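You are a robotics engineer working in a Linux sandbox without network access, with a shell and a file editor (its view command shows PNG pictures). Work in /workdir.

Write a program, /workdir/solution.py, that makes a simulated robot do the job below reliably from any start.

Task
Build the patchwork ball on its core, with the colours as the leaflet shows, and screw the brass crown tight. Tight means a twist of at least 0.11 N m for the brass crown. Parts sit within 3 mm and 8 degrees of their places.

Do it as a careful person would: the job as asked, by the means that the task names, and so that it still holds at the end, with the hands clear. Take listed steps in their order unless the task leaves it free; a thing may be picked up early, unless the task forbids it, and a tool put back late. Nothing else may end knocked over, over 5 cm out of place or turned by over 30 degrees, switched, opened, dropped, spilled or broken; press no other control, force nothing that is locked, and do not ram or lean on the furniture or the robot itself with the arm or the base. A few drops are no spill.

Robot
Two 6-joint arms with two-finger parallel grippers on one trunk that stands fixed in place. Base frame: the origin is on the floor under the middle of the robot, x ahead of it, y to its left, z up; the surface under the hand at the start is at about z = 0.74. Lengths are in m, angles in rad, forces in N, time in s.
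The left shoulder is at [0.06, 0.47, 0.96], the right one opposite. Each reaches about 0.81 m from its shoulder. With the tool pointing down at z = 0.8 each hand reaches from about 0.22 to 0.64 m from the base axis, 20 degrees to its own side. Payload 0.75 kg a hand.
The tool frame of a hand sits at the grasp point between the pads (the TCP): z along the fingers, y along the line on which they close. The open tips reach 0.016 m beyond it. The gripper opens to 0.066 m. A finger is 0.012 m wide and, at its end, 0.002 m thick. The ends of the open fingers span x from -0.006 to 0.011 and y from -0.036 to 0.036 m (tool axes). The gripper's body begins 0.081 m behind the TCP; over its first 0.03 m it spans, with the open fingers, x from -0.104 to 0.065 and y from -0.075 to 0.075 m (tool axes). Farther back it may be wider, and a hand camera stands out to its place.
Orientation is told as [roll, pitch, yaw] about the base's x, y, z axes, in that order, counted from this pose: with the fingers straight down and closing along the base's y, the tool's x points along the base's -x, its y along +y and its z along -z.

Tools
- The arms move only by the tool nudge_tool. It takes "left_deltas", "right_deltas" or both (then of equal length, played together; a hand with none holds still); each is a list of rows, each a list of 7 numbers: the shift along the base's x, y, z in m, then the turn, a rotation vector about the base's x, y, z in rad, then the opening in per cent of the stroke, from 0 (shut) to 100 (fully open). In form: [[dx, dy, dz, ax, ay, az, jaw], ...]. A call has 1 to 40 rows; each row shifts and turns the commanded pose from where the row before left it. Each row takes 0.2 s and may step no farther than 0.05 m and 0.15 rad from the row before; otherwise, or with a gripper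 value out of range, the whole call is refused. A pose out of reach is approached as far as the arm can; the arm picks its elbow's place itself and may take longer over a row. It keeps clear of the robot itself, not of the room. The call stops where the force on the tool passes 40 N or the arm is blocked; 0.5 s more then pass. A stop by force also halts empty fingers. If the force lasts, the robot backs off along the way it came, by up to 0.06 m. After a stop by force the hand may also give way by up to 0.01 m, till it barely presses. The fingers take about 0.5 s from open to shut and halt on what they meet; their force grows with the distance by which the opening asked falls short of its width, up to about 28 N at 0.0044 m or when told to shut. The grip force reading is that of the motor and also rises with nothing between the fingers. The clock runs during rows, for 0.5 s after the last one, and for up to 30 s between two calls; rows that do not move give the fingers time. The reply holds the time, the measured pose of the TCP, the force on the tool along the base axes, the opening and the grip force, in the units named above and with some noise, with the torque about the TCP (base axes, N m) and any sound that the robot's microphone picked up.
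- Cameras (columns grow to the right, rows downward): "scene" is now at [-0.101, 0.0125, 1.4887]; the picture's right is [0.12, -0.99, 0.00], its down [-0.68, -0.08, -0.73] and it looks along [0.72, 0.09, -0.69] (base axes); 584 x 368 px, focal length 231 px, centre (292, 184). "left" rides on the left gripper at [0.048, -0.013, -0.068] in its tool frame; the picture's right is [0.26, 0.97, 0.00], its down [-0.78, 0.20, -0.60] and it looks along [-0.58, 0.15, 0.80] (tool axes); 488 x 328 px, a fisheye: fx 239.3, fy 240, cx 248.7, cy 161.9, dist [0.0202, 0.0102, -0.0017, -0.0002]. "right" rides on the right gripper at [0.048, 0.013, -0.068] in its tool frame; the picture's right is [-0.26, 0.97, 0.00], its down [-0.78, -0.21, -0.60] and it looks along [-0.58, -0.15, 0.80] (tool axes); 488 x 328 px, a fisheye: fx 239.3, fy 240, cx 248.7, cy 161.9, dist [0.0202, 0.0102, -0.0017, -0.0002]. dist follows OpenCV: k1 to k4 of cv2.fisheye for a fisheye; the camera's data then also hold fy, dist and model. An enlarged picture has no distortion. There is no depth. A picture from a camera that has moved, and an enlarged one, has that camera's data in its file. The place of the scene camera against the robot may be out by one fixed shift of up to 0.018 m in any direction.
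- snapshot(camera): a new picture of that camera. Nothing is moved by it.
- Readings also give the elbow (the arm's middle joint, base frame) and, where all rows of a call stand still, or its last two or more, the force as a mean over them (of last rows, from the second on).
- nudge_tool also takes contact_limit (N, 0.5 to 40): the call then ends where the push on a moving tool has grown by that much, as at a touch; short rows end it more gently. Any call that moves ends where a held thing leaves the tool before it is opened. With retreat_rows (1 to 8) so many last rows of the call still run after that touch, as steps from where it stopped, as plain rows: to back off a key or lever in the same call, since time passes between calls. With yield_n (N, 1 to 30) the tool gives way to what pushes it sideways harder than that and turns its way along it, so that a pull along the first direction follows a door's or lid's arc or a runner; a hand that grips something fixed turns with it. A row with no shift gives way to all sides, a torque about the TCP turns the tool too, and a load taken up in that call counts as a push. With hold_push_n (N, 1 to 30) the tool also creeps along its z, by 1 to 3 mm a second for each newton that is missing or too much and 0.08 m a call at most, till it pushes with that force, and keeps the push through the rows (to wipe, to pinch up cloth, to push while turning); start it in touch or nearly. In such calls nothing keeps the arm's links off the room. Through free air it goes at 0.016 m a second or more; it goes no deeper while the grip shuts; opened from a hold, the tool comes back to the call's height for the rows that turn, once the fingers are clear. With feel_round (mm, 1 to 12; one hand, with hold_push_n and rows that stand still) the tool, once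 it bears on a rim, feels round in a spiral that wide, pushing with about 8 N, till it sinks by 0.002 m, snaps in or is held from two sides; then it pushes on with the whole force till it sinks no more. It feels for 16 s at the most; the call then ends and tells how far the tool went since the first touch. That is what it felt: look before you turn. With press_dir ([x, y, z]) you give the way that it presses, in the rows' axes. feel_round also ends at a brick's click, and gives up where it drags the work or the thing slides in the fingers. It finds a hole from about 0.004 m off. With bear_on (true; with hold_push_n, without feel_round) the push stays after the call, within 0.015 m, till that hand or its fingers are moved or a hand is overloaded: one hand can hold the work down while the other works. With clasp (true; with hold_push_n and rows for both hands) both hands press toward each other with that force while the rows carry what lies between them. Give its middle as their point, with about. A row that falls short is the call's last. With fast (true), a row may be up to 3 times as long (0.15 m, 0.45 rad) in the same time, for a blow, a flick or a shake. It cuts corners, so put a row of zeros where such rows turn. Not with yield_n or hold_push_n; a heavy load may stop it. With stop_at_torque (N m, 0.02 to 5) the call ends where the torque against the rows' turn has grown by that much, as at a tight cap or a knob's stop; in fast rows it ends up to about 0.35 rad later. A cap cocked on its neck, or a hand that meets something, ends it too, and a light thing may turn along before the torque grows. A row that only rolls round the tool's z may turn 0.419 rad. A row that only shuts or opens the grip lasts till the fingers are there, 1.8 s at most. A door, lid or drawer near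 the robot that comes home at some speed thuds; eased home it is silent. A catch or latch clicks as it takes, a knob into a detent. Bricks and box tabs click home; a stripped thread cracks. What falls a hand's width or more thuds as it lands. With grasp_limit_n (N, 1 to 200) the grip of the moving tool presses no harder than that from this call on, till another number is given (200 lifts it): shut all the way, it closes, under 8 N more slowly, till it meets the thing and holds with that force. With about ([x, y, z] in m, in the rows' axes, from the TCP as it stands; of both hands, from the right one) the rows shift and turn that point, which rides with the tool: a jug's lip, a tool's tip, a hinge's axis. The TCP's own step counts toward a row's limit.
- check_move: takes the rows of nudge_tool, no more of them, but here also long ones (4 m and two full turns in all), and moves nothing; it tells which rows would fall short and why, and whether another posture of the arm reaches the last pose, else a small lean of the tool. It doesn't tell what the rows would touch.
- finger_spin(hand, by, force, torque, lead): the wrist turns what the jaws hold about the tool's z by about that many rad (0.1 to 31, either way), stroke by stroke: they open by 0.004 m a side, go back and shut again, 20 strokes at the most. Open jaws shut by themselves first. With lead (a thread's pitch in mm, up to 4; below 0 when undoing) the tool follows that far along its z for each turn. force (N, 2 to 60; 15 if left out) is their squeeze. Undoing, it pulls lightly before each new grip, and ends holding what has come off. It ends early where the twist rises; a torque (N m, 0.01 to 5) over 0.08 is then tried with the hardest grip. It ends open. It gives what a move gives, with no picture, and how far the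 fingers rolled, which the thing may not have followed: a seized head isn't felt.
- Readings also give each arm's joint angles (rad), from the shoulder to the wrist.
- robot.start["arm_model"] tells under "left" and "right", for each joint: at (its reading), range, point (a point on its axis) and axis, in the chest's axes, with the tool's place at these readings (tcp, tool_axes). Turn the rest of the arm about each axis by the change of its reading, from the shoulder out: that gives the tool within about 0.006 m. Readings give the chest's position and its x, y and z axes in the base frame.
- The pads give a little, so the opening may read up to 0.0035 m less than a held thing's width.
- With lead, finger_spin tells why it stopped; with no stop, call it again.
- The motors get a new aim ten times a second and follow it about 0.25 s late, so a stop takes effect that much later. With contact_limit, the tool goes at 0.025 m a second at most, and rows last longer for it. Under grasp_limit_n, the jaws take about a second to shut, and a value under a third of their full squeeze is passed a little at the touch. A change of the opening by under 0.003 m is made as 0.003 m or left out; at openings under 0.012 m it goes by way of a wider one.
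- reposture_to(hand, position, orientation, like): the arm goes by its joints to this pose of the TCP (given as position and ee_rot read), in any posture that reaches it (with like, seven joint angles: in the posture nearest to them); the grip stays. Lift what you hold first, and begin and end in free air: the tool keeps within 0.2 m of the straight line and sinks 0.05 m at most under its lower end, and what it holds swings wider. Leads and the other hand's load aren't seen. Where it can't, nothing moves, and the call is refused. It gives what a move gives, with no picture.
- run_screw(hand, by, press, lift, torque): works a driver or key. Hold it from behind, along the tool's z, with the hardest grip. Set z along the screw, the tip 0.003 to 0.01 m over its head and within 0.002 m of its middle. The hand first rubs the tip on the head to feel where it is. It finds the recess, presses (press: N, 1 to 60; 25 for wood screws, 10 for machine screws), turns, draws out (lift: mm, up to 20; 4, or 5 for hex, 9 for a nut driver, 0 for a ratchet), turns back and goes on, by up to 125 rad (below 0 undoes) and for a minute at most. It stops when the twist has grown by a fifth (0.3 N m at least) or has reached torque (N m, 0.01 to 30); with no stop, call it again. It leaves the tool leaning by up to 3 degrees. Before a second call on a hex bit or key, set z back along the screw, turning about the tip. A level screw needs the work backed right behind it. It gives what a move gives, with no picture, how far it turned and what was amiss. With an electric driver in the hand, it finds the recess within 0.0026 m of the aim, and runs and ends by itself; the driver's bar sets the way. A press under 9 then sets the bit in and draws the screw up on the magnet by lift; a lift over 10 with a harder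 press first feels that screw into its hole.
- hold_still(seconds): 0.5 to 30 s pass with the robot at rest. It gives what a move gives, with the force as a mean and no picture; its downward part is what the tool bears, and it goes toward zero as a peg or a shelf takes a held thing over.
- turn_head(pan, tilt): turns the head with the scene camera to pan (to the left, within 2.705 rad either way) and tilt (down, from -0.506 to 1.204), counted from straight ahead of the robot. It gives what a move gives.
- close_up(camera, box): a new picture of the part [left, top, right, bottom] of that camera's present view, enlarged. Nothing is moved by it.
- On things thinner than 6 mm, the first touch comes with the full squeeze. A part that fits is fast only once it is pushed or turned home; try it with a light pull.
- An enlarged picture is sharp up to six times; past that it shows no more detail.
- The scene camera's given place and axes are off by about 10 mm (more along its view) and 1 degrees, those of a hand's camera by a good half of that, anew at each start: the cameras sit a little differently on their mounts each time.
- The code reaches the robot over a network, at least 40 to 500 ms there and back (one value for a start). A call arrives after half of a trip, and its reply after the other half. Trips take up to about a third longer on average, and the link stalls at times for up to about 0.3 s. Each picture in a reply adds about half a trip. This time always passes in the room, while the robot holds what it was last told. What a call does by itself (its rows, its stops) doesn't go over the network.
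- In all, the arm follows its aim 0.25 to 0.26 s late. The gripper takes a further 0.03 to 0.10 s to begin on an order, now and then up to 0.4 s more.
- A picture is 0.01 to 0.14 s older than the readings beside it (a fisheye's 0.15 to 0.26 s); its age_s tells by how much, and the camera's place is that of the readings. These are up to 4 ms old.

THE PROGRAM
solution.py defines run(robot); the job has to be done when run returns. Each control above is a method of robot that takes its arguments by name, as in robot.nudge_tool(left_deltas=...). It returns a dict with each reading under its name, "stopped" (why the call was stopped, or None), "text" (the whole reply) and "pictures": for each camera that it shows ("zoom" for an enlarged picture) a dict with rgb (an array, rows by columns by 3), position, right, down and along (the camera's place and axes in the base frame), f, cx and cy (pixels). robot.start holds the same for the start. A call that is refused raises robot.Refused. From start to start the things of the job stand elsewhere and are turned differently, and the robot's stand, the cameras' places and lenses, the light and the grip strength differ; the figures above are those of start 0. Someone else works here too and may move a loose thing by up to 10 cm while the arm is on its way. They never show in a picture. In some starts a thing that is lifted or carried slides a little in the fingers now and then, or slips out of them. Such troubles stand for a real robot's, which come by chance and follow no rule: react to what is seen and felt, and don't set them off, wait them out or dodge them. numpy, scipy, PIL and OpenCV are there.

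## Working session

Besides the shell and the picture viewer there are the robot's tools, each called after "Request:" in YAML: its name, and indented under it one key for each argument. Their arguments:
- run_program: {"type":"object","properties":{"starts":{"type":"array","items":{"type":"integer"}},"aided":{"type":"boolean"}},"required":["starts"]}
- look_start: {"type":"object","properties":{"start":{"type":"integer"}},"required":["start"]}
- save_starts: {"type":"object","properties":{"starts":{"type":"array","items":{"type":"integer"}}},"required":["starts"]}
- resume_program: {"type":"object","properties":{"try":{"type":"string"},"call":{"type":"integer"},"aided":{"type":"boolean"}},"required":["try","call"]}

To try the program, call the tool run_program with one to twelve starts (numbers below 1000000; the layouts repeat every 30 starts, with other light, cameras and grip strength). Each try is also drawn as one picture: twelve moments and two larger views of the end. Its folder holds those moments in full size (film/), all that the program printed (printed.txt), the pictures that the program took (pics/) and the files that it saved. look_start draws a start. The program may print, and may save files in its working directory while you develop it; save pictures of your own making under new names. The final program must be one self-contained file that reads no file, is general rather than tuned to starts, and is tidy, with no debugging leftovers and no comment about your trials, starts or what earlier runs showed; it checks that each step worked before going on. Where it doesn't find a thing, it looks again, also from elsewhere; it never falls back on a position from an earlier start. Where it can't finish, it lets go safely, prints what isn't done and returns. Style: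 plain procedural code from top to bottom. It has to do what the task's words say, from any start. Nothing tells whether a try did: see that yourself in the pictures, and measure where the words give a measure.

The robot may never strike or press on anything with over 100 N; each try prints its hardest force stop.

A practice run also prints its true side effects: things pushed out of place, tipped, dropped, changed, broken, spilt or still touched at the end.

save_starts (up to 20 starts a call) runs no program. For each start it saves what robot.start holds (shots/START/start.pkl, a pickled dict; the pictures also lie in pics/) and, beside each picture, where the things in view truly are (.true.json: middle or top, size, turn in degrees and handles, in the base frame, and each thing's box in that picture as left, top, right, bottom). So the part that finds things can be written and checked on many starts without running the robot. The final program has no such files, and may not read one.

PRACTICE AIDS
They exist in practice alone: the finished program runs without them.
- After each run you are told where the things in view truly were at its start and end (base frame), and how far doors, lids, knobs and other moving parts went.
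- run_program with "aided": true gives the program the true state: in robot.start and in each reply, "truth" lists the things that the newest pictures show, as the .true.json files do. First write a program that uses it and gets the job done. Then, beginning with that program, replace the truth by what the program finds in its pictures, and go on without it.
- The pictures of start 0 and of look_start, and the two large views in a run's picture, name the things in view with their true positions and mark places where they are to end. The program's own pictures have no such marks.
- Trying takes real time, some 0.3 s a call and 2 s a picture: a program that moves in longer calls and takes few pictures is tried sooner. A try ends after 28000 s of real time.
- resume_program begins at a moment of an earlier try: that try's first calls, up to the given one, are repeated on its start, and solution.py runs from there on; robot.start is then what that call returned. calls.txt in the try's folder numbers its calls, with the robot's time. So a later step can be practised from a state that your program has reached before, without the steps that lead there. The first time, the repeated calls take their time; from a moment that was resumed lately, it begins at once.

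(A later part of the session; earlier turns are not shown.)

```bash
cd /workdir && cat src/c_vision.py src/d_arm.py
```

```text
# ---------------------------------------------------------------- fitting shapes to pictures

def stated_camera(picture):
    axes = np.c_[picture["right"], picture["down"], picture["along"]]
    return frame(picture["position"], Rotation.from_matrix(axes).as_matrix())


def as_view(picture, eye, screens=()):
    """An undistorted picture with its camera's pose and the (shape, pose) pairs that stand in its way."""
    logs = np.log(picture["rgb"].astype(np.float32) + 12)
    red, green, blue = cv2.split(logs)
    tones = cv2.merge([logs.mean(2), 1.5 * (red - blue), 2.5 * (green - (red + blue) / 2)])
    return {"rgb": picture["rgb"], "tones": tones, "f": picture["f"], "eye": eye, "screens": list(screens),
            "centre": np.array([picture["cx"], picture["cy"]]) - 0.5}


def pixels(view, points):
    """Where points, given in the camera's frame, show."""
    return points[..., :2] / points[..., 2:] * view["f"] + view["centre"]


def hidden(points, eye, shape, owner=None):
    covered = np.zeros(len(points), bool)
    rays = eye - points
    rays /= norm(rays, axis=1)[:, None]
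    for k, part in enumerate(shape):
        if part["planes"] is None:
            continue
        to_middle = part["middle"] - points
        near = ~covered & ((to_middle ** 2).sum(1) - (to_middle * rays).sum(1) ** 2 < part["radius"] ** 2)
        if owner is not None:
            near &= owner != k
        if near.any():
            normals, offsets = part["planes"][:, :3], part["planes"][:, 3]
            slope = rays[near] @ normals.T + 1e-12
            meet = -(points[near] @ normals.T + offsets) / slope
            enter, leave = np.where(slope < 0, meet, -1).max(1), np.where(slope > 0, meet, 9).min(1)
            covered[near] = np.maximum(enter, 0.4 * MM) < leave
    return covered


def outline(view, shape, pose):
    """The visible edge points of a shape: their places, pixels, outward picture normals and weights."""
    T = inv(view["eye"]) @ pose
    eye = inv(T)[:3, 3]
    edges = np.vstack([part["edges"] for part in shape])
    owner = np.concatenate([np.full(len(part["edges"]), k) for k, part in enumerate(shape)])
    rays = eye - edges[:, :3]
    rays /= norm(rays, axis=1)[:, None]
    first, second = (rays * edges[:, 6:9]).sum(1), (rays * edges[:, 9:12]).sum(1)
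    border = (first > 0) != (second > 0)
    seen = apply(T, edges[:, :3])
    at = pixels(view, seen)
    keep = border | ((first > 0.1) & (second > 0.1) & (edges[:, 12] > 0))
    keep &= (seen[:, 2] > 0.01) & (at > 3).all(1) & (at < np.array(view["rgb"].shape[1::-1]) - 4).all(1)
    keep[keep] = ~hidden(edges[keep, :3], eye, shape, owner[keep])
    for screen, place in view["screens"]:
        into = inv(place) @ view["eye"]
        keep[keep] = ~hidden(apply(into, seen[keep]), into[:3, 3], screen)
    edges, seen, at = edges[keep], seen[keep], at[keep]
    along = pixels(view, seen + edges[:, 3:6] @ T[:3, :3].T * 1e-4) - at
    length = norm(along, axis=1) + 1e-12
    across = np.c_[along[:, 1], -along[:, 0]] / length[:, None]
    outward = pixels(view, seen + (edges[:, 6:9] + edges[:, 9:12]) @ T[:3, :3].T * 1e-4) - at
    across *= np.where((across * outward).sum(1) < 0, -1, 1)[:, None]
    return {"points": edges[:, :3], "seen": seen, "at": at, "across": across, "border": border[keep],
            "weight": np.minimum(1, length * seen[:, 2] / view["f"] / 1e-4)}


def profiles(image, line, steps):
    """The image sampled across each outline point."""
    along = np.c_[-line["across"][:, 1], line["across"][:, 0]]
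    grids = [(line["at"] + a * along)[:, None] + steps[None, :, None] * line["across"][:, None] for a in (-2, 0, 2)]
    return sum(cv2.remap(image, grid.astype(np.float32), None, cv2.INTER_LINEAR, borderMode=cv2.BORDER_REPLICATE)
               for grid in grids) / 3


def edge_candidates(view, line, reach, mask):
    """Offsets of the picture's edges across each outline point, and how much each looks like the shape's edge."""
    grain = max(1, reach / 4)
    steps = np.arange(-14, 15) * 0.75 * grain
    if ("blurred", grain) not in view:
        view["blurred", grain] = cv2.GaussianBlur(view["tones"], (0, 0), 0.6 * grain)
    tones = profiles(view["blurred", grain], line, steps)
    strength = norm(tones[:, 2:] - tones[:, :-2], axis=2)
    before, here, after = strength[:, :-2], strength[:, 1:-1], strength[:, 2:]
    fraction = np.clip(0.5 * (after - before) / (2 * here - before - after + 1e-9), -0.5, 0.5)
    likeness = ((here >= after) & (here > before)) * here ** 2 / (here ** 2 + 0.07 ** 2)
    if mask is not None:
        inside = np.pad(profiles(cv2.GaussianBlur(mask, (0, 0), 1.5 * grain), line, steps), ((0, 0), (1, 1)), "edge")
        leaving = np.clip(2 * (inside[:, :-6] - inside[:, 6:]), 0, 1)
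        likeness *= np.where(line["border"][:, None], 0.1 + 0.9 * leaving, 0.5)
    return steps[2:-2] + fraction * 0.75 * grain, likeness


def fit(view, shape, pose, prior, spread, pivot, mask=None, reaches=(8, 5, 3, 2, 1.5, 1, 1)):
    """Draw a pose onto the picture's edges; gives the share of the outline that is confirmed, and the pose."""
    stiffness = 1 / np.array(spread) ** 2
    for reach in reaches:
        line = outline(view, shape, pose)
        if len(line["at"]) < 20:
            return 0.0, pose
        offsets, likeness = edge_candidates(view, line, reach, mask)
        seen, across = line["seen"], line["across"]
        pull = np.c_[across, -(across * seen[:, :2]).sum(1) / seen[:, 2]] * view["f"] / seen[:, 2:]
        pull = pull @ view["eye"][:3, :3].T
        jacobian = np.c_[pull, np.cross(apply(pose, line["points"]) - apply(pose, pivot), pull)]
        strayed, step = difference(pose, prior, pivot), np.zeros(6)
        for _ in range(4):
            votes = likeness * np.exp(-0.5 * ((offsets - (jacobian @ step)[:, None]) / reach) ** 2)
            total = votes.sum(1)
            confidence = total / (total + 0.25)
            weighted = jacobian.T * line["weight"] * confidence / (2.5 * reach) ** 2
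            step = np.linalg.solve(weighted @ jacobian + np.diag(stiffness),
                                   weighted @ ((votes * offsets).sum(1) / (total + 1e-9)) - stiffness * strayed)
        pose = displaced(pose, step, pivot)
    return confidence @ line["weight"] / line["weight"].sum(), pose


def edge_maps(view, scale, mask):
    """For 16 directions, how much each pixel looks like an inner edge and like the shape's border."""
    def slopes(image, blur):
        small = cv2.resize(image, None, fx=1 / scale, fy=1 / scale, interpolation=cv2.INTER_AREA)
        small = cv2.GaussianBlur(small, (0, 0), blur)
        return cv2.Sobel(small, cv2.CV_32F, 1, 0) / 4, cv2.Sobel(small, cv2.CV_32F, 0, 1) / 4

    def widened(image):
        return cv2.dilate(image.astype(np.float32), np.ones((3, 3)))

    right, down = slopes(view["tones"], 0.7)
    mask_slopes = None if mask is None else slopes(mask, 1.2)
    maps = []
    for angle in np.arange(16) * np.pi / 8:
        c, s = np.cos(angle), np.sin(angle)
        across, along = ((right * c + down * s) ** 2).sum(2), ((down * c - right * s) ** 2).sum(2)
        edge = cv2.GaussianBlur(widened(across / (across + 2 * along + 0.12 ** 2)), (0, 0), 0.8)
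        if mask is None:
            maps.append((edge, edge))
        else:
            leaving = widened(np.clip(-3 * (mask_slopes[0] * c + mask_slopes[1] * s), 0, 1))
            maps.append((0.5 * edge, edge * (0.15 + 0.85 * leaving)))
    return np.array(maps)


def on_level(view, pixel, height):
    """The point at the given height that shows at a pixel."""
    place = view["eye"][:3, 3]
    ray = view["eye"][:3, :3] @ np.r_[(pixel - view["centre"]) / view["f"], 1]
    return place + ray * (height - place[2]) / ray[2]


def search(view, shape, poses, reach, pivot, mask=None, keep=4, scale=4):
    """Slide each pose across the picture by up to reach, at its own height; gives the best-matching ones."""
    to_camera = inv(view["eye"])
    half = int(reach * view["f"] / abs(apply(to_camera @ poses[0], pivot)[2]) / scale) + 1
    if view.get("edge maps", (0,))[0] is not mask:
        view["edge maps"] = mask, edge_maps(view, scale, mask)
    maps = np.pad(view["edge maps"][1], [(0, 0), (0, 0), (half + 1, half + 1), (half + 1, half + 1)], constant_values=0.1)
    found = []
    for pose in poses:
        line = outline(view, shape, pose)
        if len(line["at"]) < 20:
            continue
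        some = slice(None, None, max(1, len(line["at"]) // 150))
        cells = np.round((line["at"][some] + 0.5) / scale + 0.5).astype(int)
        directions = np.round(np.arctan2(line["across"][some, 1], line["across"][some, 0]) * 8 / np.pi).astype(int) % 16
        weights = line["weight"][some].astype(np.float32)
        match = sum(weight * maps[direction, int(border), v:v + 2 * half + 1, u:u + 2 * half + 1]
                    for (u, v), direction, border, weight in zip(cells, directions, line["border"][some], weights))
        match /= weights.sum()
        centre = apply(pose, pivot)
        pixel = pixels(view, apply(to_camera, centre))
        for v, u in zip(*np.nonzero((match == cv2.dilate(match, np.ones((5, 5)))) & (match > 0.85 * match.max()))):
            slide = on_level(view, pixel + scale * np.array([u - half, v - half]), centre[2]) - centre
            found.append((match[v, u], frame(slide) @ pose))
    return [pose for _, pose in sorted(found, key=score_of, reverse=True)[:keep]]


def score_of(candidate):
    return candidate[0]


def silhouette(view, shape, pose):
    filled = np.zeros(view["rgb"].shape[:2], np.uint8)
    for part in shape:
        if part["planes"] is not None:
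            corners = apply(inv(view["eye"]) @ pose, part["corners"])
            corners[:, 2] = np.maximum(corners[:, 2], 0.005)
            cv2.fillConvexPoly(filled, cv2.convexHull(pixels(view, corners).round().astype(np.int32)), 1)
    return filled


def colour_mask(view, shape, pose, pivot, doubt):
    """How likely each pixel is to belong to a thing, learned from the colours in and around its expected place."""
    free = sum(silhouette(view, *screen) for screen in view["screens"][:1]) == 0
    filled = silhouette(view, shape, pose)
    scale = view["f"] / apply(inv(view["eye"]) @ pose, pivot)[2]
    depth, distance = (cv2.distanceTransform(image, cv2.DIST_L2, 3) / scale for image in (filled, 1 - filled))
    bins = np.clip((cv2.GaussianBlur(view["tones"], (0, 0), 1) - [2, -3, -2.5]) / [0.2, 0.14, 0.1], 0, [19, 47, 39])
    bins = tuple(bins.astype(int).transpose(2, 0, 1))
    densities = []
    for sample in (free & (depth > min(doubt, 0.5 * depth.max())), (distance > doubt) & (distance < doubt + 0.025)):
        counts = np.zeros((20, 48, 40))
        np.add.at(counts, tuple(index[sample] for index in bins), 1 / (sample.sum() + 1))
        densities.append(gaussian_filter(counts, 0.7))
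    inside, outside = densities
    return ((inside + 1e-6) / (inside + outside + 2e-6)).astype(np.float32)[bins]


# ---------------------------------------------------------------- arms

SIDE = {"left": 1, "right": -1}
LOWEST = np.array([-3.054, -1.815, 0.035, -3.054, -1.833, -3.054])
HIGHEST = np.array([3.054, 1.2217, 3.107, 3.054, 2.199, 3.054])
FRICTION = np.array([3.5, 9.5, 7.0, 3.0, 1.5, 4.0]) * 1e-3  # how far a moving joint trails its command
DOWN = about_y(np.pi)
FULL_OPENING = 0.066
READINGS = {}
ARM = {hand: {"offset": np.zeros(6), "slack": np.zeros(6), "jaw": 100} for hand in SIDE}


def shoulder(hand):
    return np.array([0.06, 0.47 * SIDE[hand], 0.96])


def forward(hand, q):
    return (frame(shoulder(hand)) @ about_z(q[0]) @ about_y(q[1]) @ shift(0.0595, 0, 0.3) @ about_y(q[2])
            @ shift(z=0.3) @ about_z(q[3]) @ about_y(q[4]) @ about_z(q[5]) @ shift(z=0.1998))


def inverse(hand, T):
    """The joint angles for a tool pose, or None beyond the arm's length."""
    upper, bend = np.hypot(0.0595, 0.3), np.arctan2(0.0595, 0.3)
    wrist = T[:3, 3] - 0.1998 * T[:3, 2] - shoulder(hand)
    cosine = (wrist @ wrist - upper ** 2 - 0.09) / (0.6 * upper)
    if abs(cosine) > 1:
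        return None
    elbow = np.arccos(cosine)
    swing = np.arctan2(wrist[1], wrist[0])
    lean = np.arctan2(np.hypot(*wrist[:2]), wrist[2]) - np.arctan2(0.3 * np.sin(elbow), upper + 0.3 * cosine)
    M = (about_z(swing) @ about_y(lean + elbow)).T @ T
    return np.array([swing, lean - bend, elbow + bend, np.arctan2(M[1, 2], M[0, 2]),
                     np.arccos(np.clip(M[2, 2], -1, 1)), np.arctan2(M[2, 1], -M[2, 0])])


def motor_angles(hand):
    R = Rotation.from_euler("xyz", READINGS[hand + "_ee_rot"]).as_matrix()
    return inverse(hand, frame(READINGS[hand + "_position"], R) @ DOWN)


def joints(hand):
    return motor_angles(hand) + ARM[hand]["offset"]


def tool(hand):
    return forward(hand, joints(hand))


def opening(hand):
    return READINGS[hand + "_gripper_width"]


def sag(q):
    elbow, forearm = 0.306 * np.sin(q[1] + 0.196), 0.3 * np.sin(q[1] + q[2])
    return np.array([0, 0.05 * elbow + 0.031 * forearm, 0.031 * forearm, 0, 0, 0])


def commanded(hand, q, slack):
    """The pose to ask for so that the arm, sagging and trailing, comes to the joint angles q."""
    return forward(hand, q - ARM[hand]["offset"] + slack - sag(q))


def play(robot, hand, rows, **options):
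    """Send rows; tell whether all of them ran."""
    for first in range(0, len(rows), 40):
        reply = robot.nudge_tool(**{hand + "_deltas": rows[first:first + 40]}, **options)
        READINGS.update(reply)
        if reply["stopped"] or any("out of reach" in key for key in reply):
            ARM[hand]["slack"] = sag(joints(hand))
            return False
    return True


def follow(robot, hand, path, stride=0.045, rest=0, **options):
    """Go through a list of joint angles, leading each joint by what its friction holds back."""
    arm, q = ARM[hand], joints(hand)
    pose, rows = commanded(hand, q, arm["slack"]), []
    for goal in path:
        slack = np.where(abs(goal - q) > 1e-3, FRICTION * np.sign(goal - q), arm["slack"])
        count = 1
        while True:
            poses = [pose] + [commanded(hand, q + (goal - q) * t, arm["slack"] + (slack - arm["slack"]) * t)
                              for t in np.arange(1, count + 1) / count]
            steps = np.array([difference(b, a) for a, b in zip(poses, poses[1:])])
            excess = max(norm(steps[:, :3], axis=1).max() / stride, norm(steps[:, 3:], axis=1).max() / 0.145)
            if excess <= 1:
                break
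            count = int(np.ceil(count * excess))
        rows += [step + [arm["jaw"]] for step in steps.tolist()]
        pose, q, arm["slack"] = poses[-1], goal, slack
    return play(robot, hand, rows + [[0] * 6 + [arm["jaw"]]] * rest, **options)


def straight(hand, start, goal, spacing=0.02):
    """Joint angles along the straight way between two tool poses."""
    step = difference(goal, start)
    count = int(max(norm(step[:3]) / spacing, norm(step[3:]) / 0.14)) + 1
    return [inverse(hand, displaced(start, step * t)) for t in np.arange(1, count + 1) / count]


def settle(robot, hand, goal, tolerance=0.8 * MM, tries=8):
    """Correct the tool's pose by its readings until it is within the tolerance."""
    for _ in range(tries):
        miss = difference(goal, tool(hand))
        if norm(miss[:2]) < tolerance and abs(miss[2]) < 1.5 * tolerance and norm(miss[3:]) < 15 * tolerance:
            return True
        q = joints(hand)
        follow(robot, hand, [q + 0.8 * (inverse(hand, goal) - q)], stride=0.003, rest=1)
    return False


def set_jaws(robot, hand, width, **options):
    ARM[hand]["jaw"] = float(np.clip(100 * width / FULL_OPENING, 0, 100))
    play(robot, hand, [[0] * 6 + [ARM[hand]["jaw"]]], **options)
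```

```bash
cd /workdir && cat src/e_eyes.py src/f_kinds.py src/g_finding.py
```

```text
# ---------------------------------------------------------------- hand cameras and their calibration

SIGHTINGS = []  # measurements of the core, from which the joints' offsets and the cameras' mounts are learned
SITES = []  # the places (x, y, heading) at which the core has stood
CORE_PIVOT = (0, 0, 0.1)


def eye(hand):
    return tool(hand) @ ARM[hand]["mount"]


def close_view(robot, hand, centre, radius):
    """An enlarged view of a ball of space, or None if the hand's camera doesn't face it."""
    focal, middle, size = ARM[hand]["lens"]
    x, y, z = apply(inv(eye(hand)), centre)
    angle = np.arctan2(np.hypot(x, y), z)
    at = middle + focal * angle * np.array([x, y]) / np.hypot(x, y)
    half = np.clip(focal * np.arcsin(min(1, radius / norm([x, y, z]))), 40, size.min() / 2)
    at = np.clip(at, half, size - half)
    picture = robot.close_up(camera=hand, box=np.r_[at - half, at + half].astype(int).tolist())["pictures"]["zoom"]
    return as_view(picture, eye(hand), [(finger_shapes(opening(hand)), tool(hand))])


def learn_mount(robot, hand):
    """Find the camera's true place on the hand from how it sees the open fingers."""
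    lens = robot.start["pictures"][hand]
    ARM[hand]["lens"] = lens["f"], np.array([lens["cx"], lens["cy"]]), np.array(lens["rgb"].shape[1::-1])
    picture = robot.close_up(camera=hand, box=[84, 0, 412, 328])["pictures"]["zoom"]
    stated = inv(tool(hand)) @ stated_camera(picture)
    view, fingers = as_view(picture, stated), finger_shapes(opening(hand))
    light = view["tones"][..., 0]
    dark = np.clip((np.percentile(light, 75) - light) / 0.5, 0, 1).astype(np.float32)
    starts = [search(view, fingers, [frame(stated[:3, 2] * depth)], 0.012, (0, 0, 0), dark, keep=1)[0]
              for depth in (-0.016, -0.008, 0, 0.008, 0.016)]
    score, pose = max((fit(view, fingers, start, np.eye(4), [0.01] * 3 + [0.012] * 3, stated[:3, 3], dark)
                       for start in starts), key=score_of)
    ARM[hand]["mount"] = ARM[hand]["first mount"] = inv(pose) @ stated
    return score


def site_pose(site):
    return shift(site[0], site[1], TABLE) @ about_z(site[2])


def calibrate():
    """Fit the joints' offsets, the cameras' mounts and the core's places to all sightings."""
    def unpack(values):
        for hand, part in zip(SIDE, values[:24].reshape(2, 12)):
            ARM[hand]["offset"] = part[:6]
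            ARM[hand]["mount"] = ARM[hand]["first mount"] @ frame(part[6:9], turn(part[9:]))
            ARM[hand]["learned"] = part
        SITES[:] = values[24:].reshape(-1, 3)

    def misfits(values):
        unpack(values)
        misses = [difference(forward(hand, angles + ARM[hand]["offset"]) @ ARM[hand]["mount"] @ seen,
                             site_pose(SITES[site]), CORE_PIVOT) / ([0.4 * MM] * 3 + [0.15 * DEG] * 3)
                  for hand, angles, seen, site in SIGHTINGS]
        tamed = [miss / (1 + miss @ miss / 50) ** 0.25 for miss in misses]
        return np.concatenate(tamed + [values[:24] / np.tile([2.5 * DEG] * 6 + [1.5 * MM] * 3 + [0.5 * DEG] * 3, 2)])

    values = np.concatenate([ARM[hand].get("learned", np.zeros(12)) for hand in SIDE] + SITES)
    unpack(least_squares(misfits, values, x_scale=0.01, max_nfev=8).x)


# ---------------------------------------------------------------- the kinds of things

def corners_of(shape):
    return np.vstack([part["corners"] for part in shape if part["planes"] is not None])


def lying(shape, middle, down, height=0):
    """The pose of a shape on the table, its middle over the origin and one of its own directions pointing down."""
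    R = Rotation.align_vectors([-UP], [down])[0].as_matrix()
    T = frame(-R @ middle, R)
    return shift(z=TABLE + height - apply(T, corners_of(shape))[:, 2].min()) @ T


def pinches(a, b, depth, cost, pad=2.5):
    """Grips from all sides that close on the points a and b (mm) with the tips reaching so much beyond them."""
    grips = []
    for first, second in ((a, b), (b, a)):
        y = np.subtract(second, first) / norm(np.subtract(second, first))
        x = np.cross(y, UP) / norm(np.cross(y, UP))
        chord = frame(np.add(a, b) / 2 * MM, np.c_[x, y, np.cross(x, y)])
        grips += [{"pose": chord @ about_y(spin) @ shift(-pad * MM, 0, (depth - 16) * MM), "cost": cost,
                   "width": norm(np.subtract(a, b)) * MM} for spin in np.arange(0, 360, 5) * DEG]
    return grips


def all_round(grips, step, first=0):
    return [dict(grip, pose=about_z(angle * DEG) @ grip["pose"]) for angle in range(first, 360, step) for grip in grips]


def segment_grips():
    """The firmest grip is from a side face to the opposite corner; others serve to move a segment about."""
    grips = []
    for x, y, z in ((47.7, 26.8, 4), (47.1, 26.4, 7.5), (46.3, 26, 11), (45, 25.2, 15)):
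        grips += pinches((x, -y, z), (x, y, z), 4.5, 1.5 + z / 30)
        grips += pinches((11.5, 0, z), (x + 7, 0, z), 4.5, 2 + z / 30)
        for side in (-1, 1):
            corner, normal = np.array([x, -side * y, z]), np.array([-0.5, side * 0.866, 0])
            grips += pinches(corner - (0.67 + corner @ normal) * normal, corner, 4.5, z / 30)
            grips += pinches((11.5, -5.8 * side, z), (x, y * side, z), 4.5, 2 + z / 30)
    return grips


SEGMENT_MIDDLE = np.array([33.4, 0, 17]) * MM
FLAT, DOME = (lying(SEGMENT, SEGMENT_MIDDLE, down) for down in (-UP, (0.831, 0, 0.556)))
ON_SIDES = [lying(SEGMENT, SEGMENT_MIDDLE, (-0.5, 0.866 * side, 0)) for side in (-1, 1)]
PEGGED = lying(SEGMENT, SEGMENT_MIDDLE, UP, 0.012)
ON_TABLE, ON_REST = shift(z=TABLE), shift(z=TABLE + 0.024)

# period: the turn after which a kind looks the same; bulk: the room that it takes up; rests: how it can lie
KINDS = {
    "segment": {"shape": SEGMENT, "middle": SEGMENT_MIDDLE, "radius": 0.034, "period": 360, "bulk": SEGMENT[:1],
                "rests": [FLAT, PEGGED, DOME, *ON_SIDES], "grips": segment_grips()},
    "ring": {"shape": RING, "middle": 0.0045 * UP, "radius": 0.057, "period": 10,
             "bulk": [solid(lathe([(57, 0), (57, 9)], 24))], "rests": [ON_REST, ON_TABLE],
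             "grips": all_round(pinches((23.25, 0, 6.5), (56.5, 0, 6.5), 4, 0), 15)},
    "crown": {"shape": CROWN, "middle": 0.014 * UP, "radius": 0.031, "period": 30, "bulk": CROWN, "rests": [ON_TABLE],
              "grips": all_round(pinches((-13.5, 0, 22), (13.5, 0, 22), 8, 0, 0), 30, 15)},
    "core": {"shape": CORE, "middle": 0.05 * UP, "radius": 0.075, "period": 60,
             "bulk": [solid(lathe([(61, 0), (61, 6.7), (29, 35.5)], 24)), *CORE[2:]], "rests": [ON_TABLE],
             "grips": all_round(pinches((-22.75, 0, 60), (22.75, 0, 60), 16, 0), 60)}}
KIND_OF = {"core": "core", "ring": "ring", "crown": "crown", "red": "segment", "blue": "segment", "cream": "segment"}


# ---------------------------------------------------------------- finding things

THINGS = []  # each with its name, kind and pose
SCENE = {"marks": [], "core's way": []}
STANDING = [0.02, 0.02, 0.002, 0.025, 0.025, 0.3]  # how far a fit may stray for a thing that stands on something
CELL = 0.004
MAP = np.array([0.16, -0.76]) + CELL * np.dstack(np.mgrid[:180, :380])  # the x and y of each cell of the table's map


def core():
    return THINGS[0]


def middle(thing):
    return apply(thing["pose"], thing["kind"]["middle"])


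def ramp(values, low, high):
    return np.clip((values - low) / (high - low), 0, 1).astype(np.float32)


def from_above(view, image, height):
    """A picture redrawn as a map of the level at that height; rows run along x, columns along y."""
    seen = apply(inv(view["eye"]), np.dstack([MAP, np.full(MAP.shape[:2], height)]))
    at = np.where(seen[..., 2:] > 0.01, pixels(view, seen), -9).astype(np.float32)
    return cv2.remap(cv2.GaussianBlur(image, (0, 0), 1.5), at, None, cv2.INTER_LINEAR)


def colours(view):
    """How much each pixel looks like the bare table and like each thing, judged against the table's wood."""
    red, green, blue = cv2.split(cv2.GaussianBlur(np.log(view["rgb"].astype(np.float32) + 6), (0, 0), 1))
    warm, yellow = red - green, green - blue
    woody = (abs(warm - 0.26) < 0.14) & (abs(yellow - 0.38) < 0.2)
    warm, yellow, light = (channel - np.median(channel[woody]) for channel in (warm, yellow, green))
    greenish = 0.5 * yellow - warm
    return {"wood": ramp(abs(greenish), 0.1, 0.06) * ramp(abs(yellow), 0.3, 0.22),
            "red": ramp(warm, 0.2, 0.5) * ramp(greenish, -0.15, -0.3),
            "blue": ramp(yellow, -0.45, -0.65),
            "cream": ramp(greenish, 0.04, 0.09) * ramp(yellow, 0.3, 0.15) * ramp(yellow, -0.42, -0.32)
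            * ramp(light, -0.6, -0.3),
            "ring": ramp(greenish, 0.06, 0.12) * ramp(yellow, 0.08, 0.18) * ramp(yellow, 0.7, 0.5),
            "crown": ramp(greenish, 0.05, 0.15) * ramp(yellow, 0.3, 0.5),
            "core": ramp(light, -0.25, -0.5) * ramp(yellow, -0.05, -0.15) * ramp(yellow, -0.65, -0.5)
            * ramp(warm, 0.1, 0)}


def filled_in(mask, size):
    return cv2.morphologyEx(mask, cv2.MORPH_CLOSE, cv2.getStructuringElement(cv2.MORPH_ELLIPSE, (size, size)))


def cut_out(view, mask, centre, radius, size=192):
    """The part of a view and of its mask around a point, brought to a fixed size."""
    seen = apply(inv(view["eye"]), centre)
    zoom = size / 2 / (view["f"] * radius / seen[2])
    offset = size / 2 - zoom * pixels(view, seen)
    rgb, mask = (cv2.warpAffine(image, np.c_[zoom * np.eye(2), offset], (size, size), borderMode=cv2.BORDER_REPLICATE)
                 for image in (view["rgb"], mask))
    cx, cy = zoom * view["centre"] + offset + 0.5
    return as_view({"rgb": rgb, "f": zoom * view["f"], "cx": cx, "cy": cy}, view["eye"]), mask


def best_fit(view, kind, poses, reach, spread, mask, keep=4):
    """The best of the poses, each slid by up to reach and then fitted, as (score, pose)."""
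    starts = search(view, kind["shape"], poses, reach, kind["middle"], mask, keep, min(4, len(view["rgb"]) // 64))
    fits = [fit(view, kind["shape"], start, start, spread, kind["middle"], mask) for start in starts]
    return max(fits, key=score_of, default=(0.0, poses[0]))


def any_way_up(view, kind, place, mask):
    """The best fit, as (score, pose), of a thing that lies near a place in any of its resting poses."""
    fits = []
    for rest in kind["rests"]:
        poses = [shift(*place[:2]) @ about_z(angle * DEG) @ rest for angle in range(0, kind["period"], 10)]
        fits.append(best_fit(view, kind, poses, 0.025, STANDING, mask, 5))
    return max(fits, key=score_of)


def candidates(view, tints, name, count, open_ground):
    """Try a thing's shape on the blobs of its colour; gives (score, name, pose) for each of them."""
    kind = KINDS[KIND_OF[name]]
    height = TABLE + 0.01 if name == "core" else apply(kind["rests"][0], kind["middle"])[2]
    chart, size = from_above(view, tints[name], height), kind["radius"] / CELL
    blobs = (cv2.GaussianBlur(chart, (0, 0), 0.5 * size) - cv2.GaussianBlur(chart, (0, 0), 1.3 * size)) * open_ground
    peaks = np.argwhere((blobs == cv2.dilate(blobs, np.ones((11, 11)))) & (blobs > 0.04))
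    found = []
    for cell in peaks[np.argsort(-blobs[tuple(peaks.T)])][:count]:
        part, mask = cut_out(view, tints[name], np.r_[MAP[tuple(cell)], height + 0.04 * (name == "core")], kind["radius"] + 0.035)
        score, pose = any_way_up(part, kind, MAP[tuple(cell)], None if name == "core" else filled_in(mask, 9))
        if name != "core" and score > 0.25:
            score, pose = fit(part, kind["shape"], pose, pose, STANDING, kind["middle"],
                              colour_mask(part, kind["shape"], pose, kind["middle"], 0.003), (3, 2, 1, 1))
        inside = silhouette(part, kind["shape"], pose)
        around = cv2.dilate(inside, np.ones((31, 31))) - inside
        contrast = (mask * inside).sum() / (inside.sum() + 1) - (mask * around).sum() / (around.sum() + 1)
        found.append((score * (0.6 + 0.4 * ramp(contrast, 0.1, 0.35)) * (contrast > 0.05), name, pose))
    return found


def find_missing(view, ground):
    """Give a pose to those things without one that show in the view."""
    unexplained, found = np.ones(view["rgb"].shape[:2], np.uint8), []
    for thing in THINGS:
        if thing["pose"] is not None and thing["name"] == "core":
            unexplained &= 1 - cv2.dilate(silhouette(view, thing["kind"]["shape"], thing["pose"]), np.ones((5, 5)))
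        elif thing["pose"] is not None:
            ground = ground * (norm(MAP - middle(thing)[:2], axis=2) > 0.025)
    tints = {name: tint * unexplained for name, tint in colours(view).items()}
    for name in KIND_OF:
        count = sum(thing["name"] == name for thing in missing())
        if count:
            found += candidates(view, tints, name, 2 * count + 3, ground)
    for score, name, pose in sorted(found, key=score_of, reverse=True):
        thing = next((thing for thing in missing() if thing["name"] == name), None)
        if thing and score > 0.44:
            centre = apply(pose, thing["kind"]["middle"])
            if all(other["pose"] is None or norm((middle(other) - centre)[:2]) > 0.03 for other in THINGS):
                thing.update(pose=pose, doubt=0.025, ray=apply(inv(view["eye"]), centre))


def missing():
    return [thing for thing in THINGS if thing["pose"] is None and "grip" not in thing]


def table_top(view, tints):
    """The map cells that lie on the table, with the strip that the robot's own plate hides."""
    wood = cv2.morphologyEx((from_above(view, tints["wood"], TABLE) > 0.5).astype(np.uint8), cv2.MORPH_OPEN, np.ones((7, 7)))
    outlines, _ = cv2.findContours(wood, cv2.RETR_EXTERNAL, cv2.CHAIN_APPROX_SIMPLE)
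    seen = max(outlines, key=cv2.contourArea)
    return cv2.fillConvexPoly(np.zeros_like(wood), cv2.convexHull(np.vstack([seen, seen - np.int32([0, 16])])), 1)
```

```bash
cd /workdir && cat src/h_planning.py src/i_looking.py
```

```text
# ---------------------------------------------------------------- keeping clear, and choosing grips

FIXTURES = []  # solids that stay where they are
STANDOFF = 0.06
SPARE_OPENING = 0.016
RELEASE_OPENING = 0.008


def hand_points(width):
    """Points on the fingers, the gripper's body, its camera and the wrist, in the tool frame."""
    points = []
    for z in (16, 12, 7, 0, -10, -20, -32, -45, -57, -69):
        t = min(1.1, (16 - z) / 61)
        points += [(x, side * (width / MM / 2 + y), z) for side in (-1, 1) for y in (6.5 * t, 2.05 + 28 * t)
                   for x in np.linspace(-2.4 - 22.6 * t, 7.4 + 12.1 * t, 3)]
    points += [(x, y, -81) for x in np.linspace(-104, 65, 9) for y in np.linspace(-75, 75, 8)]
    points += [(x, y, -111) for x in (-104, 65) for y in np.linspace(-75, 75, 8)]
    points += [(x, y, -68) for x in (36, 60) for y in (-25, 0, 25)]
    return np.vstack([points, lathe([(60, -111), (55, -140), (50, -170), (50, -200)], 12)]) * MM


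def obstacles(*ignored):
    """The solids to keep clear of, with some more room around things that only the scene camera has seen."""
    solids = list(FIXTURES)
    for thing in THINGS:
        if thing["pose"] is not None and not any(thing is other for other in ignored):
            solids += [dict(part, planes=part["planes"] - [0, 0, 0, 0.15 * thing["doubt"]])
                       for part in moved(thing["kind"]["bulk"], thing["pose"])]
    return solids


def clearance(T, points, solids):
    """The least room left around points of the tool frame; the farther from the tips, the more they need."""
    need = np.clip(0.001 + 0.04 * (0.016 - points[:, 2]), 0.001, 0.005)
    points = apply(T, points)
    room = (points[:, 2] - TABLE - need).min()
    for part in solids:
        if norm(part["middle"] - T[:3, 3]) < part["radius"] + 0.23:
            near = ((points - part["middle"]) ** 2).sum(1) < (part["radius"] + 0.03) ** 2
            if near.any():
                gaps = (points[near] @ part["planes"][:, :3].T + part["planes"][:, 3]).max(1)
                room = min(room, (gaps - need[near]).min())
    return room


def strain(hand, T):
    """A cost that grows near the ends of the arm's range, and is infinite beyond them."""
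    q = inverse(hand, T)
    if q is None:
        return np.inf
    motors = q - ARM[hand]["offset"]
    spare = min(HIGHEST[1] - motors[1], (motors[2] - 0.33) / 3, (motors[4] - 0.2) / 2, (2.3 - abs(motors[3])) / 3,
                (HIGHEST[5] - 0.05 - abs(motors[5])) / 2, 1.9 - motors[4], 2.7 - motors[2])
    return np.inf if spare < 0.01 else 5 * max(0, 0.12 - spare)


def lean(T):
    return np.arccos(np.clip(-T[2, 2], -1, 1))


def reach_cost(hand, T, width, solids):
    """What it costs to come in along the fingers to a grip at T and to lift from there."""
    cost = 0
    way = [T, shift(z=0.04) @ T, T @ shift(z=-STANDOFF), T @ shift(z=-0.03), T @ shift(z=-0.015)]
    for pose in way[:3]:
        cost = max(cost, strain(hand, pose))
        if cost == np.inf:
            return cost
    points, room = hand_points(min(FULL_OPENING, width + SPARE_OPENING)), 1
    for pose in way:
        room = min(room, clearance(pose, points, solids))
        if room < 0:
            return np.inf
    return cost + 100 * max(0, 0.002 - room)


def ways_to_pick(thing, hands):
    """The (cost, hand, grip) by which a thing can be taken, the best first."""
    solids, ways = obstacles(thing), []
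    for hand in hands:
        for grip in thing["kind"]["grips"]:
            T = thing["pose"] @ grip["pose"]
            if lean(T) < 62 * DEG and strain(hand, T) < np.inf:
                ways.append((grip["cost"] + lean(T) + strain(hand, T), hand, grip))
    for cost, hand, grip in sorted(ways, key=score_of):
        cost += reach_cost(hand, thing["pose"] @ grip["pose"], grip["width"], solids)
        if cost < np.inf:
            yield cost, hand, grip


def seat_pose(seat, grip):
    """Where a part belongs on the core; a round part's turn is counted from the grip on it."""
    if seat["hole"][0]:
        return seat["pose"]
    side = grip["pose"][:2, 3] if norm(grip["pose"][:2, 3]) > 0.02 else grip["pose"][:2, 1]
    return seat["pose"] @ about_z(-np.arctan2(side[1], side[0]))


def way_to_seat(hand, grip, seats, solids):
    """The best (cost, seat, drop) for a thing in that grip: it is let go as low as the fingers fit."""
    best, points = (np.inf, None, None), hand_points(grip["width"] + RELEASE_OPENING)
    for seat in seats:
        T = core()["pose"] @ seat_pose(seat, grip) @ grip["pose"]
        if lean(T) > seat["lean"]:
            continue
        cost = max(strain(hand, shift(z=height) @ T) for height in (0, seat["entry"] + 0.02)) + 0.5 * lean(T)
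        if cost < best[0]:
            for height in seat["drops"]:
                if len(seat["drops"]) > 1 and clearance(shift(z=height) @ T, points, solids) < 0:
                    break
                best = min(best, (cost + 40 * height, seat, height), key=score_of)
    return best


def plan_fitting(things, seats):
    """The best (thing, hand, grip) that leads straight from the table to a seat, or None."""
    best, solids = (np.inf, None), obstacles()
    for thing in things:
        for cost, hand, grip in ways_to_pick(thing, SIDE):
            if cost > best[0] or grip["cost"] > 1:
                break
            best = min(best, (cost + way_to_seat(hand, grip, seats, solids)[0], (thing, hand, grip)), key=score_of)
    return best[1]


def cells_of(places):
    return ((places[..., :2] - MAP[0, 0]) / CELL).round().astype(np.int32)


def distance_map(solids):
    """For each map cell, how far it is from the footprints of the solids."""
    free = np.ones(MAP.shape[:2], np.uint8)
    for part in solids:
        cv2.fillConvexPoly(free, cv2.convexHull(cells_of(part["corners"])[:, ::-1].copy()), 0)
    return cv2.distanceTransform(free, cv2.DIST_L2, 5) * CELL


def free_spots(hand, thing):
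    """Places on the table, handy for that arm, that leave room around a thing and for the core's way."""
    points = MAP
    room = np.minimum(distance_map(obstacles(thing)), cv2.distanceTransform(SCENE["table"], cv2.DIST_L2, 5) * CELL - 0.02)
    for place in [core()["pose"][:2, 3], *SCENE["core's way"][::3]]:
        room = np.minimum(room, norm(points - place, axis=2) - 0.1)
    room -= thing["kind"]["radius"]
    merit = np.minimum(room, 0.06) - 0.3 * abs(norm(points - shoulder(hand)[:2], axis=2) - 0.4)
    merit[(room < 0.01) | (points[..., 0] < 0.24 + thing["kind"]["radius"])] = -np.inf
    spots = []
    while len(spots) < 4 and merit.max() > -np.inf:
        spots.append(points[np.unravel_index(merit.argmax(), merit.shape)])
        merit[norm(points - spots[-1], axis=2) < 0.06] = -np.inf
    return spots


def way_to_table(hand, grip, spots, stances, solids):
    """The best (cost, pose) in which to set down a thing in that grip."""
    ways = []
    for order, stance in enumerate(stances):
        if lean(stance @ grip["pose"]) < 62 * DEG:
            poses = [(rank, shift(*spot, 0.001) @ about_z(angle) @ stance)
                     for rank, spot in enumerate(spots) for angle in np.arange(12) * 30 * DEG]
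            ways += [(0.5 * order + 0.2 * rank + lean(pose @ grip["pose"]) + strain(hand, pose @ grip["pose"])
                      + 0.1 * abs(wrap(heading(pose) - np.pi)), pose) for rank, pose in poses]
    for cost, pose in sorted(ways, key=score_of):
        if cost < np.inf and reach_cost(hand, pose @ grip["pose"], grip["width"] - 0.006, solids) < np.inf:
            return cost, pose
    return np.inf, None


def plan_moving(things, stances):
    """The best (thing, hand, grip) by which one of the things can be set down at a handy spot, or None."""
    best = np.inf, None
    for thing in things:
        spots, solids = {hand: free_spots(hand, thing) for hand in SIDE}, obstacles(thing)
        for count, (cost, hand, grip) in enumerate(ways_to_pick(thing, SIDE)):
            if cost > best[0] or (count > 10 and best[1]):
                break
            best = min(best, (cost + way_to_table(hand, grip, spots[hand], stances, solids)[0], (thing, hand, grip)),
                       key=score_of)
    return best[1]


def plan_core_way():
    """The cheapest way, as map points, on which to slide the core to where both hands reach all round it."""
    points = MAP[::2, ::2]
    far = [norm(points - shoulder(hand)[:2], axis=2) for hand in SIDE]
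    fixed, loose = distance_map(FIXTURES)[::2, ::2], distance_map(obstacles(core())[len(FIXTURES):])[::2, ::2]
    fixed = np.minimum(fixed, cv2.distanceTransform(SCENE["table"], cv2.DIST_L2, 5)[::2, ::2] * CELL - 0.02)
    toll = 1 + 30 * ramp(fixed, 0.075, 0.06) + 3 * ramp(fixed, 0.11, 0.07) + 4 * ramp(loose, 0.09, 0.07)
    toll += 30 * ramp(np.minimum(*far), 0.67, 0.72) + 1000 * (fixed < 0.06)
    graph = grid_to_graph(toll)
    start = norm(points - core()["pose"][:2, 3], axis=2).argmin()
    costs, previous = dijkstra(graph, indices=start, return_predecessors=True)
    unfit = 60 * np.maximum(0, np.maximum(*far) - 0.525) + 60 * np.maximum(0, 0.26 - points[..., 0])
    unfit += 0.6 * ramp(loose, 0.11, 0.07) + 1.5 * ramp(fixed, 0.11, 0.06)
    cells = [(2 * CELL * costs + unfit.ravel()).argmin()]
    while cells[-1] != start:
        cells.append(previous[cells[-1]])
    return points.reshape(-1, 2)[cells[::-1]]


def grid_to_graph(toll):
    index = np.arange(toll.size).reshape(toll.shape)
    inner, links = index[2:-2, 2:-2].ravel(), []
    for step in [(a, b) for a in range(-2, 3) for b in range(-2, 3) if np.gcd(a, b) == 1]:
        neighbours = inner + step[0] * toll.shape[1] + step[1]
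        links.append([toll.ravel()[neighbours] * norm(step), inner, neighbours])
    weights, sources, targets = np.hstack(links)
    return csr_matrix((weights, (sources.astype(int), targets.astype(int))), shape=(toll.size, toll.size))


def plan_slide(way):
    """The (hand, grip, end) for the longest straight pull along the way, or None."""
    start, solids = core()["pose"], obstacles(core())
    room = distance_map(solids)
    least = min(0.068, room[tuple(cells_of(start[:3, 3]))] - CELL)
    ways = list(ways_to_pick(core(), SIDE))
    for end in way[norm(way - start[:2, 3], axis=1) < 0.16][:0:-1]:
        stops = start[:2, 3] + np.linspace(0, 1, 9)[:, None] * (end - start[:2, 3])
        if room[tuple(cells_of(stops).T)].min() < least:
            continue
        for _, hand, grip in ways:
            poses = [shift(*stop - start[:2, 3]) @ start @ grip["pose"] for stop in stops[::-2]]
            if lean(poses[0]) > 24 * DEG and all(reach_cost(hand, T, grip["width"], solids) < np.inf for T in poses):
                return hand, grip, end
    return None


def raised(hand, T, height):
    """The pose lifted to at least that height, and drawn toward the shoulder as far as the arm needs."""
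    inward = (shoulder(hand) - T[:3, 3]) * [1, 1, 0]
    for pull in np.arange(0, 0.4, 0.02):
        pose = frame(pull * inward + UP * max(0, height - T[2, 3])) @ T
        q = inverse(hand, pose)
        if q is not None and (q[2] > 0.45 or height <= T[2, 3]):
            return pose
    return T


def route(hand, goal):
    """Joint angles that lead up, across and down to a pose, no higher than is needed to pass over everything."""
    load = ARM[hand].get("load")
    points, solids, start = hand_points(FULL_OPENING), obstacles(), tool(hand)
    if load:
        points = np.vstack([points, apply(inv(load["grip"]["pose"]), corners_of(load["kind"]["bulk"]))])
    for height in TABLE + np.arange(0.04, 0.31, 0.03):
        first, last = raised(hand, start, height), raised(hand, goal, height)
        a, b = inverse(hand, first), inverse(hand, last)
        across = np.linspace(a, b, int(abs(b - a).max() / 0.1 + abs(b - a)[:3].max() / 0.04) + 2)
        need = np.clip(0.5 * norm(first[:2, 3] - last[:2, 3]) + 0.03 * abs(b - a).max(), 0.004, 0.018)
        if all(clearance(forward(hand, q), points, solids) > need for q in across):
            break
    up = straight(hand, start, first) + [a] if height > start[2, 3] else []
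    down = [b] + straight(hand, last, goal) if height > goal[2, 3] else []
    return [q for q in up + [b] + down if q is not None]


# ---------------------------------------------------------------- moving about and looking

def park(robot, hand):
    goal = shift(0.3, 0.55 * SIDE[hand], 1.08) @ DOWN
    if norm(difference(goal, tool(hand))[:3]) > 0.06:
        follow(robot, hand, route(hand, goal))


def travel(robot, hand, goal):
    park(robot, "left" if hand == "right" else "right")
    return follow(robot, hand, route(hand, goal), rest=1)


def glide(robot, hand, goal, stride=0.02, **options):
    path = [q for q in straight(hand, tool(hand), goal) if q is not None]
    return follow(robot, hand, path, stride, rest=1, **options)


def scene_view(robot):
    """The whole table, pieced together from enlarged pictures of the scene camera."""
    for hand in SIDE:
        park(robot, hand)
    READINGS.update(robot.turn_head(pan=0, tilt=0.9))
    rows, columns = SCENE["picture"]["rgb"].shape[:2]
    width = int(min(0.6 * SCENE["picture"]["f"], columns / 3))
    height = round(width * rows / columns)
    tiles = [[robot.close_up(camera="scene", box=[left, top, left + width, top + height])["pictures"]["zoom"]
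              for left in range(columns // 2 - 3 * width // 2, columns // 2 + width, width)]
             for top in (rows // 2 - height, rows // 2)]
    picture = dict(tiles[0][0], rgb=np.vstack([np.hstack([tile["rgb"] for tile in row]) for row in tiles]))
    SCENE.setdefault("stated", stated_camera(picture))
    return as_view(picture, SCENE.setdefault("eye", SCENE["stated"]))


def survey(robot):
    view = scene_view(robot)
    SCENE["table"] = table_top(view, colours(view))
    find_missing(view, cv2.erode(SCENE["table"], np.ones((9, 9))))


def along_ray(eye_pose, ray, height):
    direction = eye_pose[:3, :3] @ ray
    return eye_pose[:3, 3] + direction * (height - eye_pose[2, 3]) / direction[2]


def measured(thing, pose):
    """Take over a hand camera's measurement, and correct the scene camera's place with it."""
    def misfits(step):
        eye_pose = displaced(SCENE["stated"], step)
        misses = [(along_ray(eye_pose, ray, point[2]) - point)[:2] / 0.003 for ray, point in SCENE["marks"]]
        return np.concatenate([miss / (1 + miss @ miss / 9) ** 0.4 for miss in misses] + [step / 0.015])

    thing.update(pose=pose, doubt=0.004)
    if "ray" in thing:
        SCENE["marks"].append((thing.pop("ray"), middle(thing)))
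        SCENE["eye"] = displaced(SCENE["stated"], least_squares(misfits, np.zeros(6), x_scale=0.01).x)
        for other in THINGS:
            if "ray" in other:
                other["pose"] = frame(along_ray(SCENE["eye"], other["ray"], middle(other)[2]) - middle(other)) @ other["pose"]


def lose(thing):
    thing["pose"] = None
    thing.pop("ray", None)
    thing.pop("grip", None)


def view_of(robot, hand, kind, pose, reach):
    """An enlarged view of a thing, which knows what stands in its way, and the mask of the thing's colours."""
    centre = apply(pose, kind["middle"])
    view = close_view(robot, hand, centre, kind["radius"] + reach + 0.004)
    view["screens"] += [(thing["kind"]["shape"], thing["pose"]) for thing in THINGS
                        if thing["pose"] is not None and thing["pose"] is not pose and norm(middle(thing) - centre) < 0.15]
    load = ARM[hand].get("load")
    if load and load["kind"] is not kind:
        view["screens"].append((load["kind"]["shape"], held_pose(hand)))
    return view, None if kind is core()["kind"] else colour_mask(view, kind["shape"], pose, kind["middle"], 0.5 * reach)


def look_at(robot, hand, thing):
    """Measure a thing that stands on something; tell whether it is still about there."""
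    kind, guess, reach = thing["kind"], thing["pose"], thing["doubt"] + 0.006
    view, mask = view_of(robot, hand, kind, guess, reach)
    poses = [displaced(guess, [0, 0, 0, 0, 0, angle * DEG], kind["middle"]) for angle in (0, -9, 9)]
    score, pose = best_fit(view, kind, poses, reach, STANDING, mask)
    if score < 0.58 and thing is not core():
        score, pose = max((score, pose), any_way_up(view, kind, middle(thing), mask), key=score_of)
    if score < 0.42:
        lose(thing)
        return False
    measured(thing, pose)
    return True


def held_pose(hand):
    return tool(hand) @ inv(ARM[hand]["load"]["grip"]["pose"])


def look_in_hand(robot, hand):
    """Measure how the load sits in the fingers; tell whether it was made out."""
    thing = ARM[hand]["load"]
    kind, guess = thing["kind"], held_pose(hand)
    view, mask = view_of(robot, hand, kind, guess, 0.008)
    spread = [0.004] * 3 + [0.1] * 3
    score, pose = best_fit(view, kind, [guess], 0.005, spread, mask, 2)
    if score < 0.58:
        swings = [tool(hand) @ shift(z=0.01 + slip) @ about_y(angle * DEG) @ shift(z=-0.01) @ inv(thing["grip"]["pose"])
                  for angle in range(-50, 51, 10) for slip in (0, 0.005)]
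        score, pose = max((score, pose), best_fit(view, kind, swings, 0.012, spread, mask), key=score_of)
    if score > 0.4:
        thing["grip"] = dict(thing["grip"], pose=inv(pose) @ tool(hand))
    return score > 0.4


def facing(hand, point, spin, roll, distance):
    """A tool pose that faces a point from as nearly above as the arm allows."""
    bearing = np.arctan2(*(point - shoulder(hand))[1::-1])
    for extra in np.arange(0, 0.3, 0.03):
        for tilt in np.arange(15, 56, 5) * DEG:
            T = (frame(point) @ about_z(bearing) @ about_x(roll * DEG) @ about_y(-tilt) @ about_z(spin * DEG) @ DOWN
                 @ shift(z=-distance - extra))
            if strain(hand, T) < 0.3 and clearance(T, hand_points(FULL_OPENING), obstacles()) > 0.015:
                return T
    return None


def sight_core(robot, hand, reach):
    """Measure the bare core freely, and learn the arm's errors from it."""
    guess = core()["pose"]
    view = close_view(robot, hand, apply(guess, 0.07 * UP), 0.085 + reach / 2)
    poses = [shift(z=reach * height) @ guess @ about_z(angle * DEG) for height in (0, -0.3, 0.3) for angle in (0, -8, 8)]
    score, pose = best_fit(view, core()["kind"], poses, reach, [0.02] * 3 + [0.1] * 3, None)
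    if score > 0.5:
        SIGHTINGS.append((hand, motor_angles(hand), inv(eye(hand)) @ pose, len(SITES) - 1))
        calibrate()
        core()["pose"] = site_pose(SITES[-1])
    return score > 0.5


def new_site():
    SITES.append(np.r_[core()["pose"][:2, 3], heading(core()["pose"])])


def study_core(robot, hand, views):
    """Look at the core from several sides; tell whether it was seen from most of them."""
    seen = 0
    for spin, roll in views:
        first = not any(sighting[0] == hand for sighting in SIGHTINGS)
        goal = facing(hand, apply(core()["pose"], CORE_PIVOT), spin, roll, 0.13 if first else 0.1)
        if goal is not None:
            travel(robot, hand, goal)
            seen += sight_core(robot, hand, 0.06 if first else 0.03)
    return seen > len(views) / 2
```

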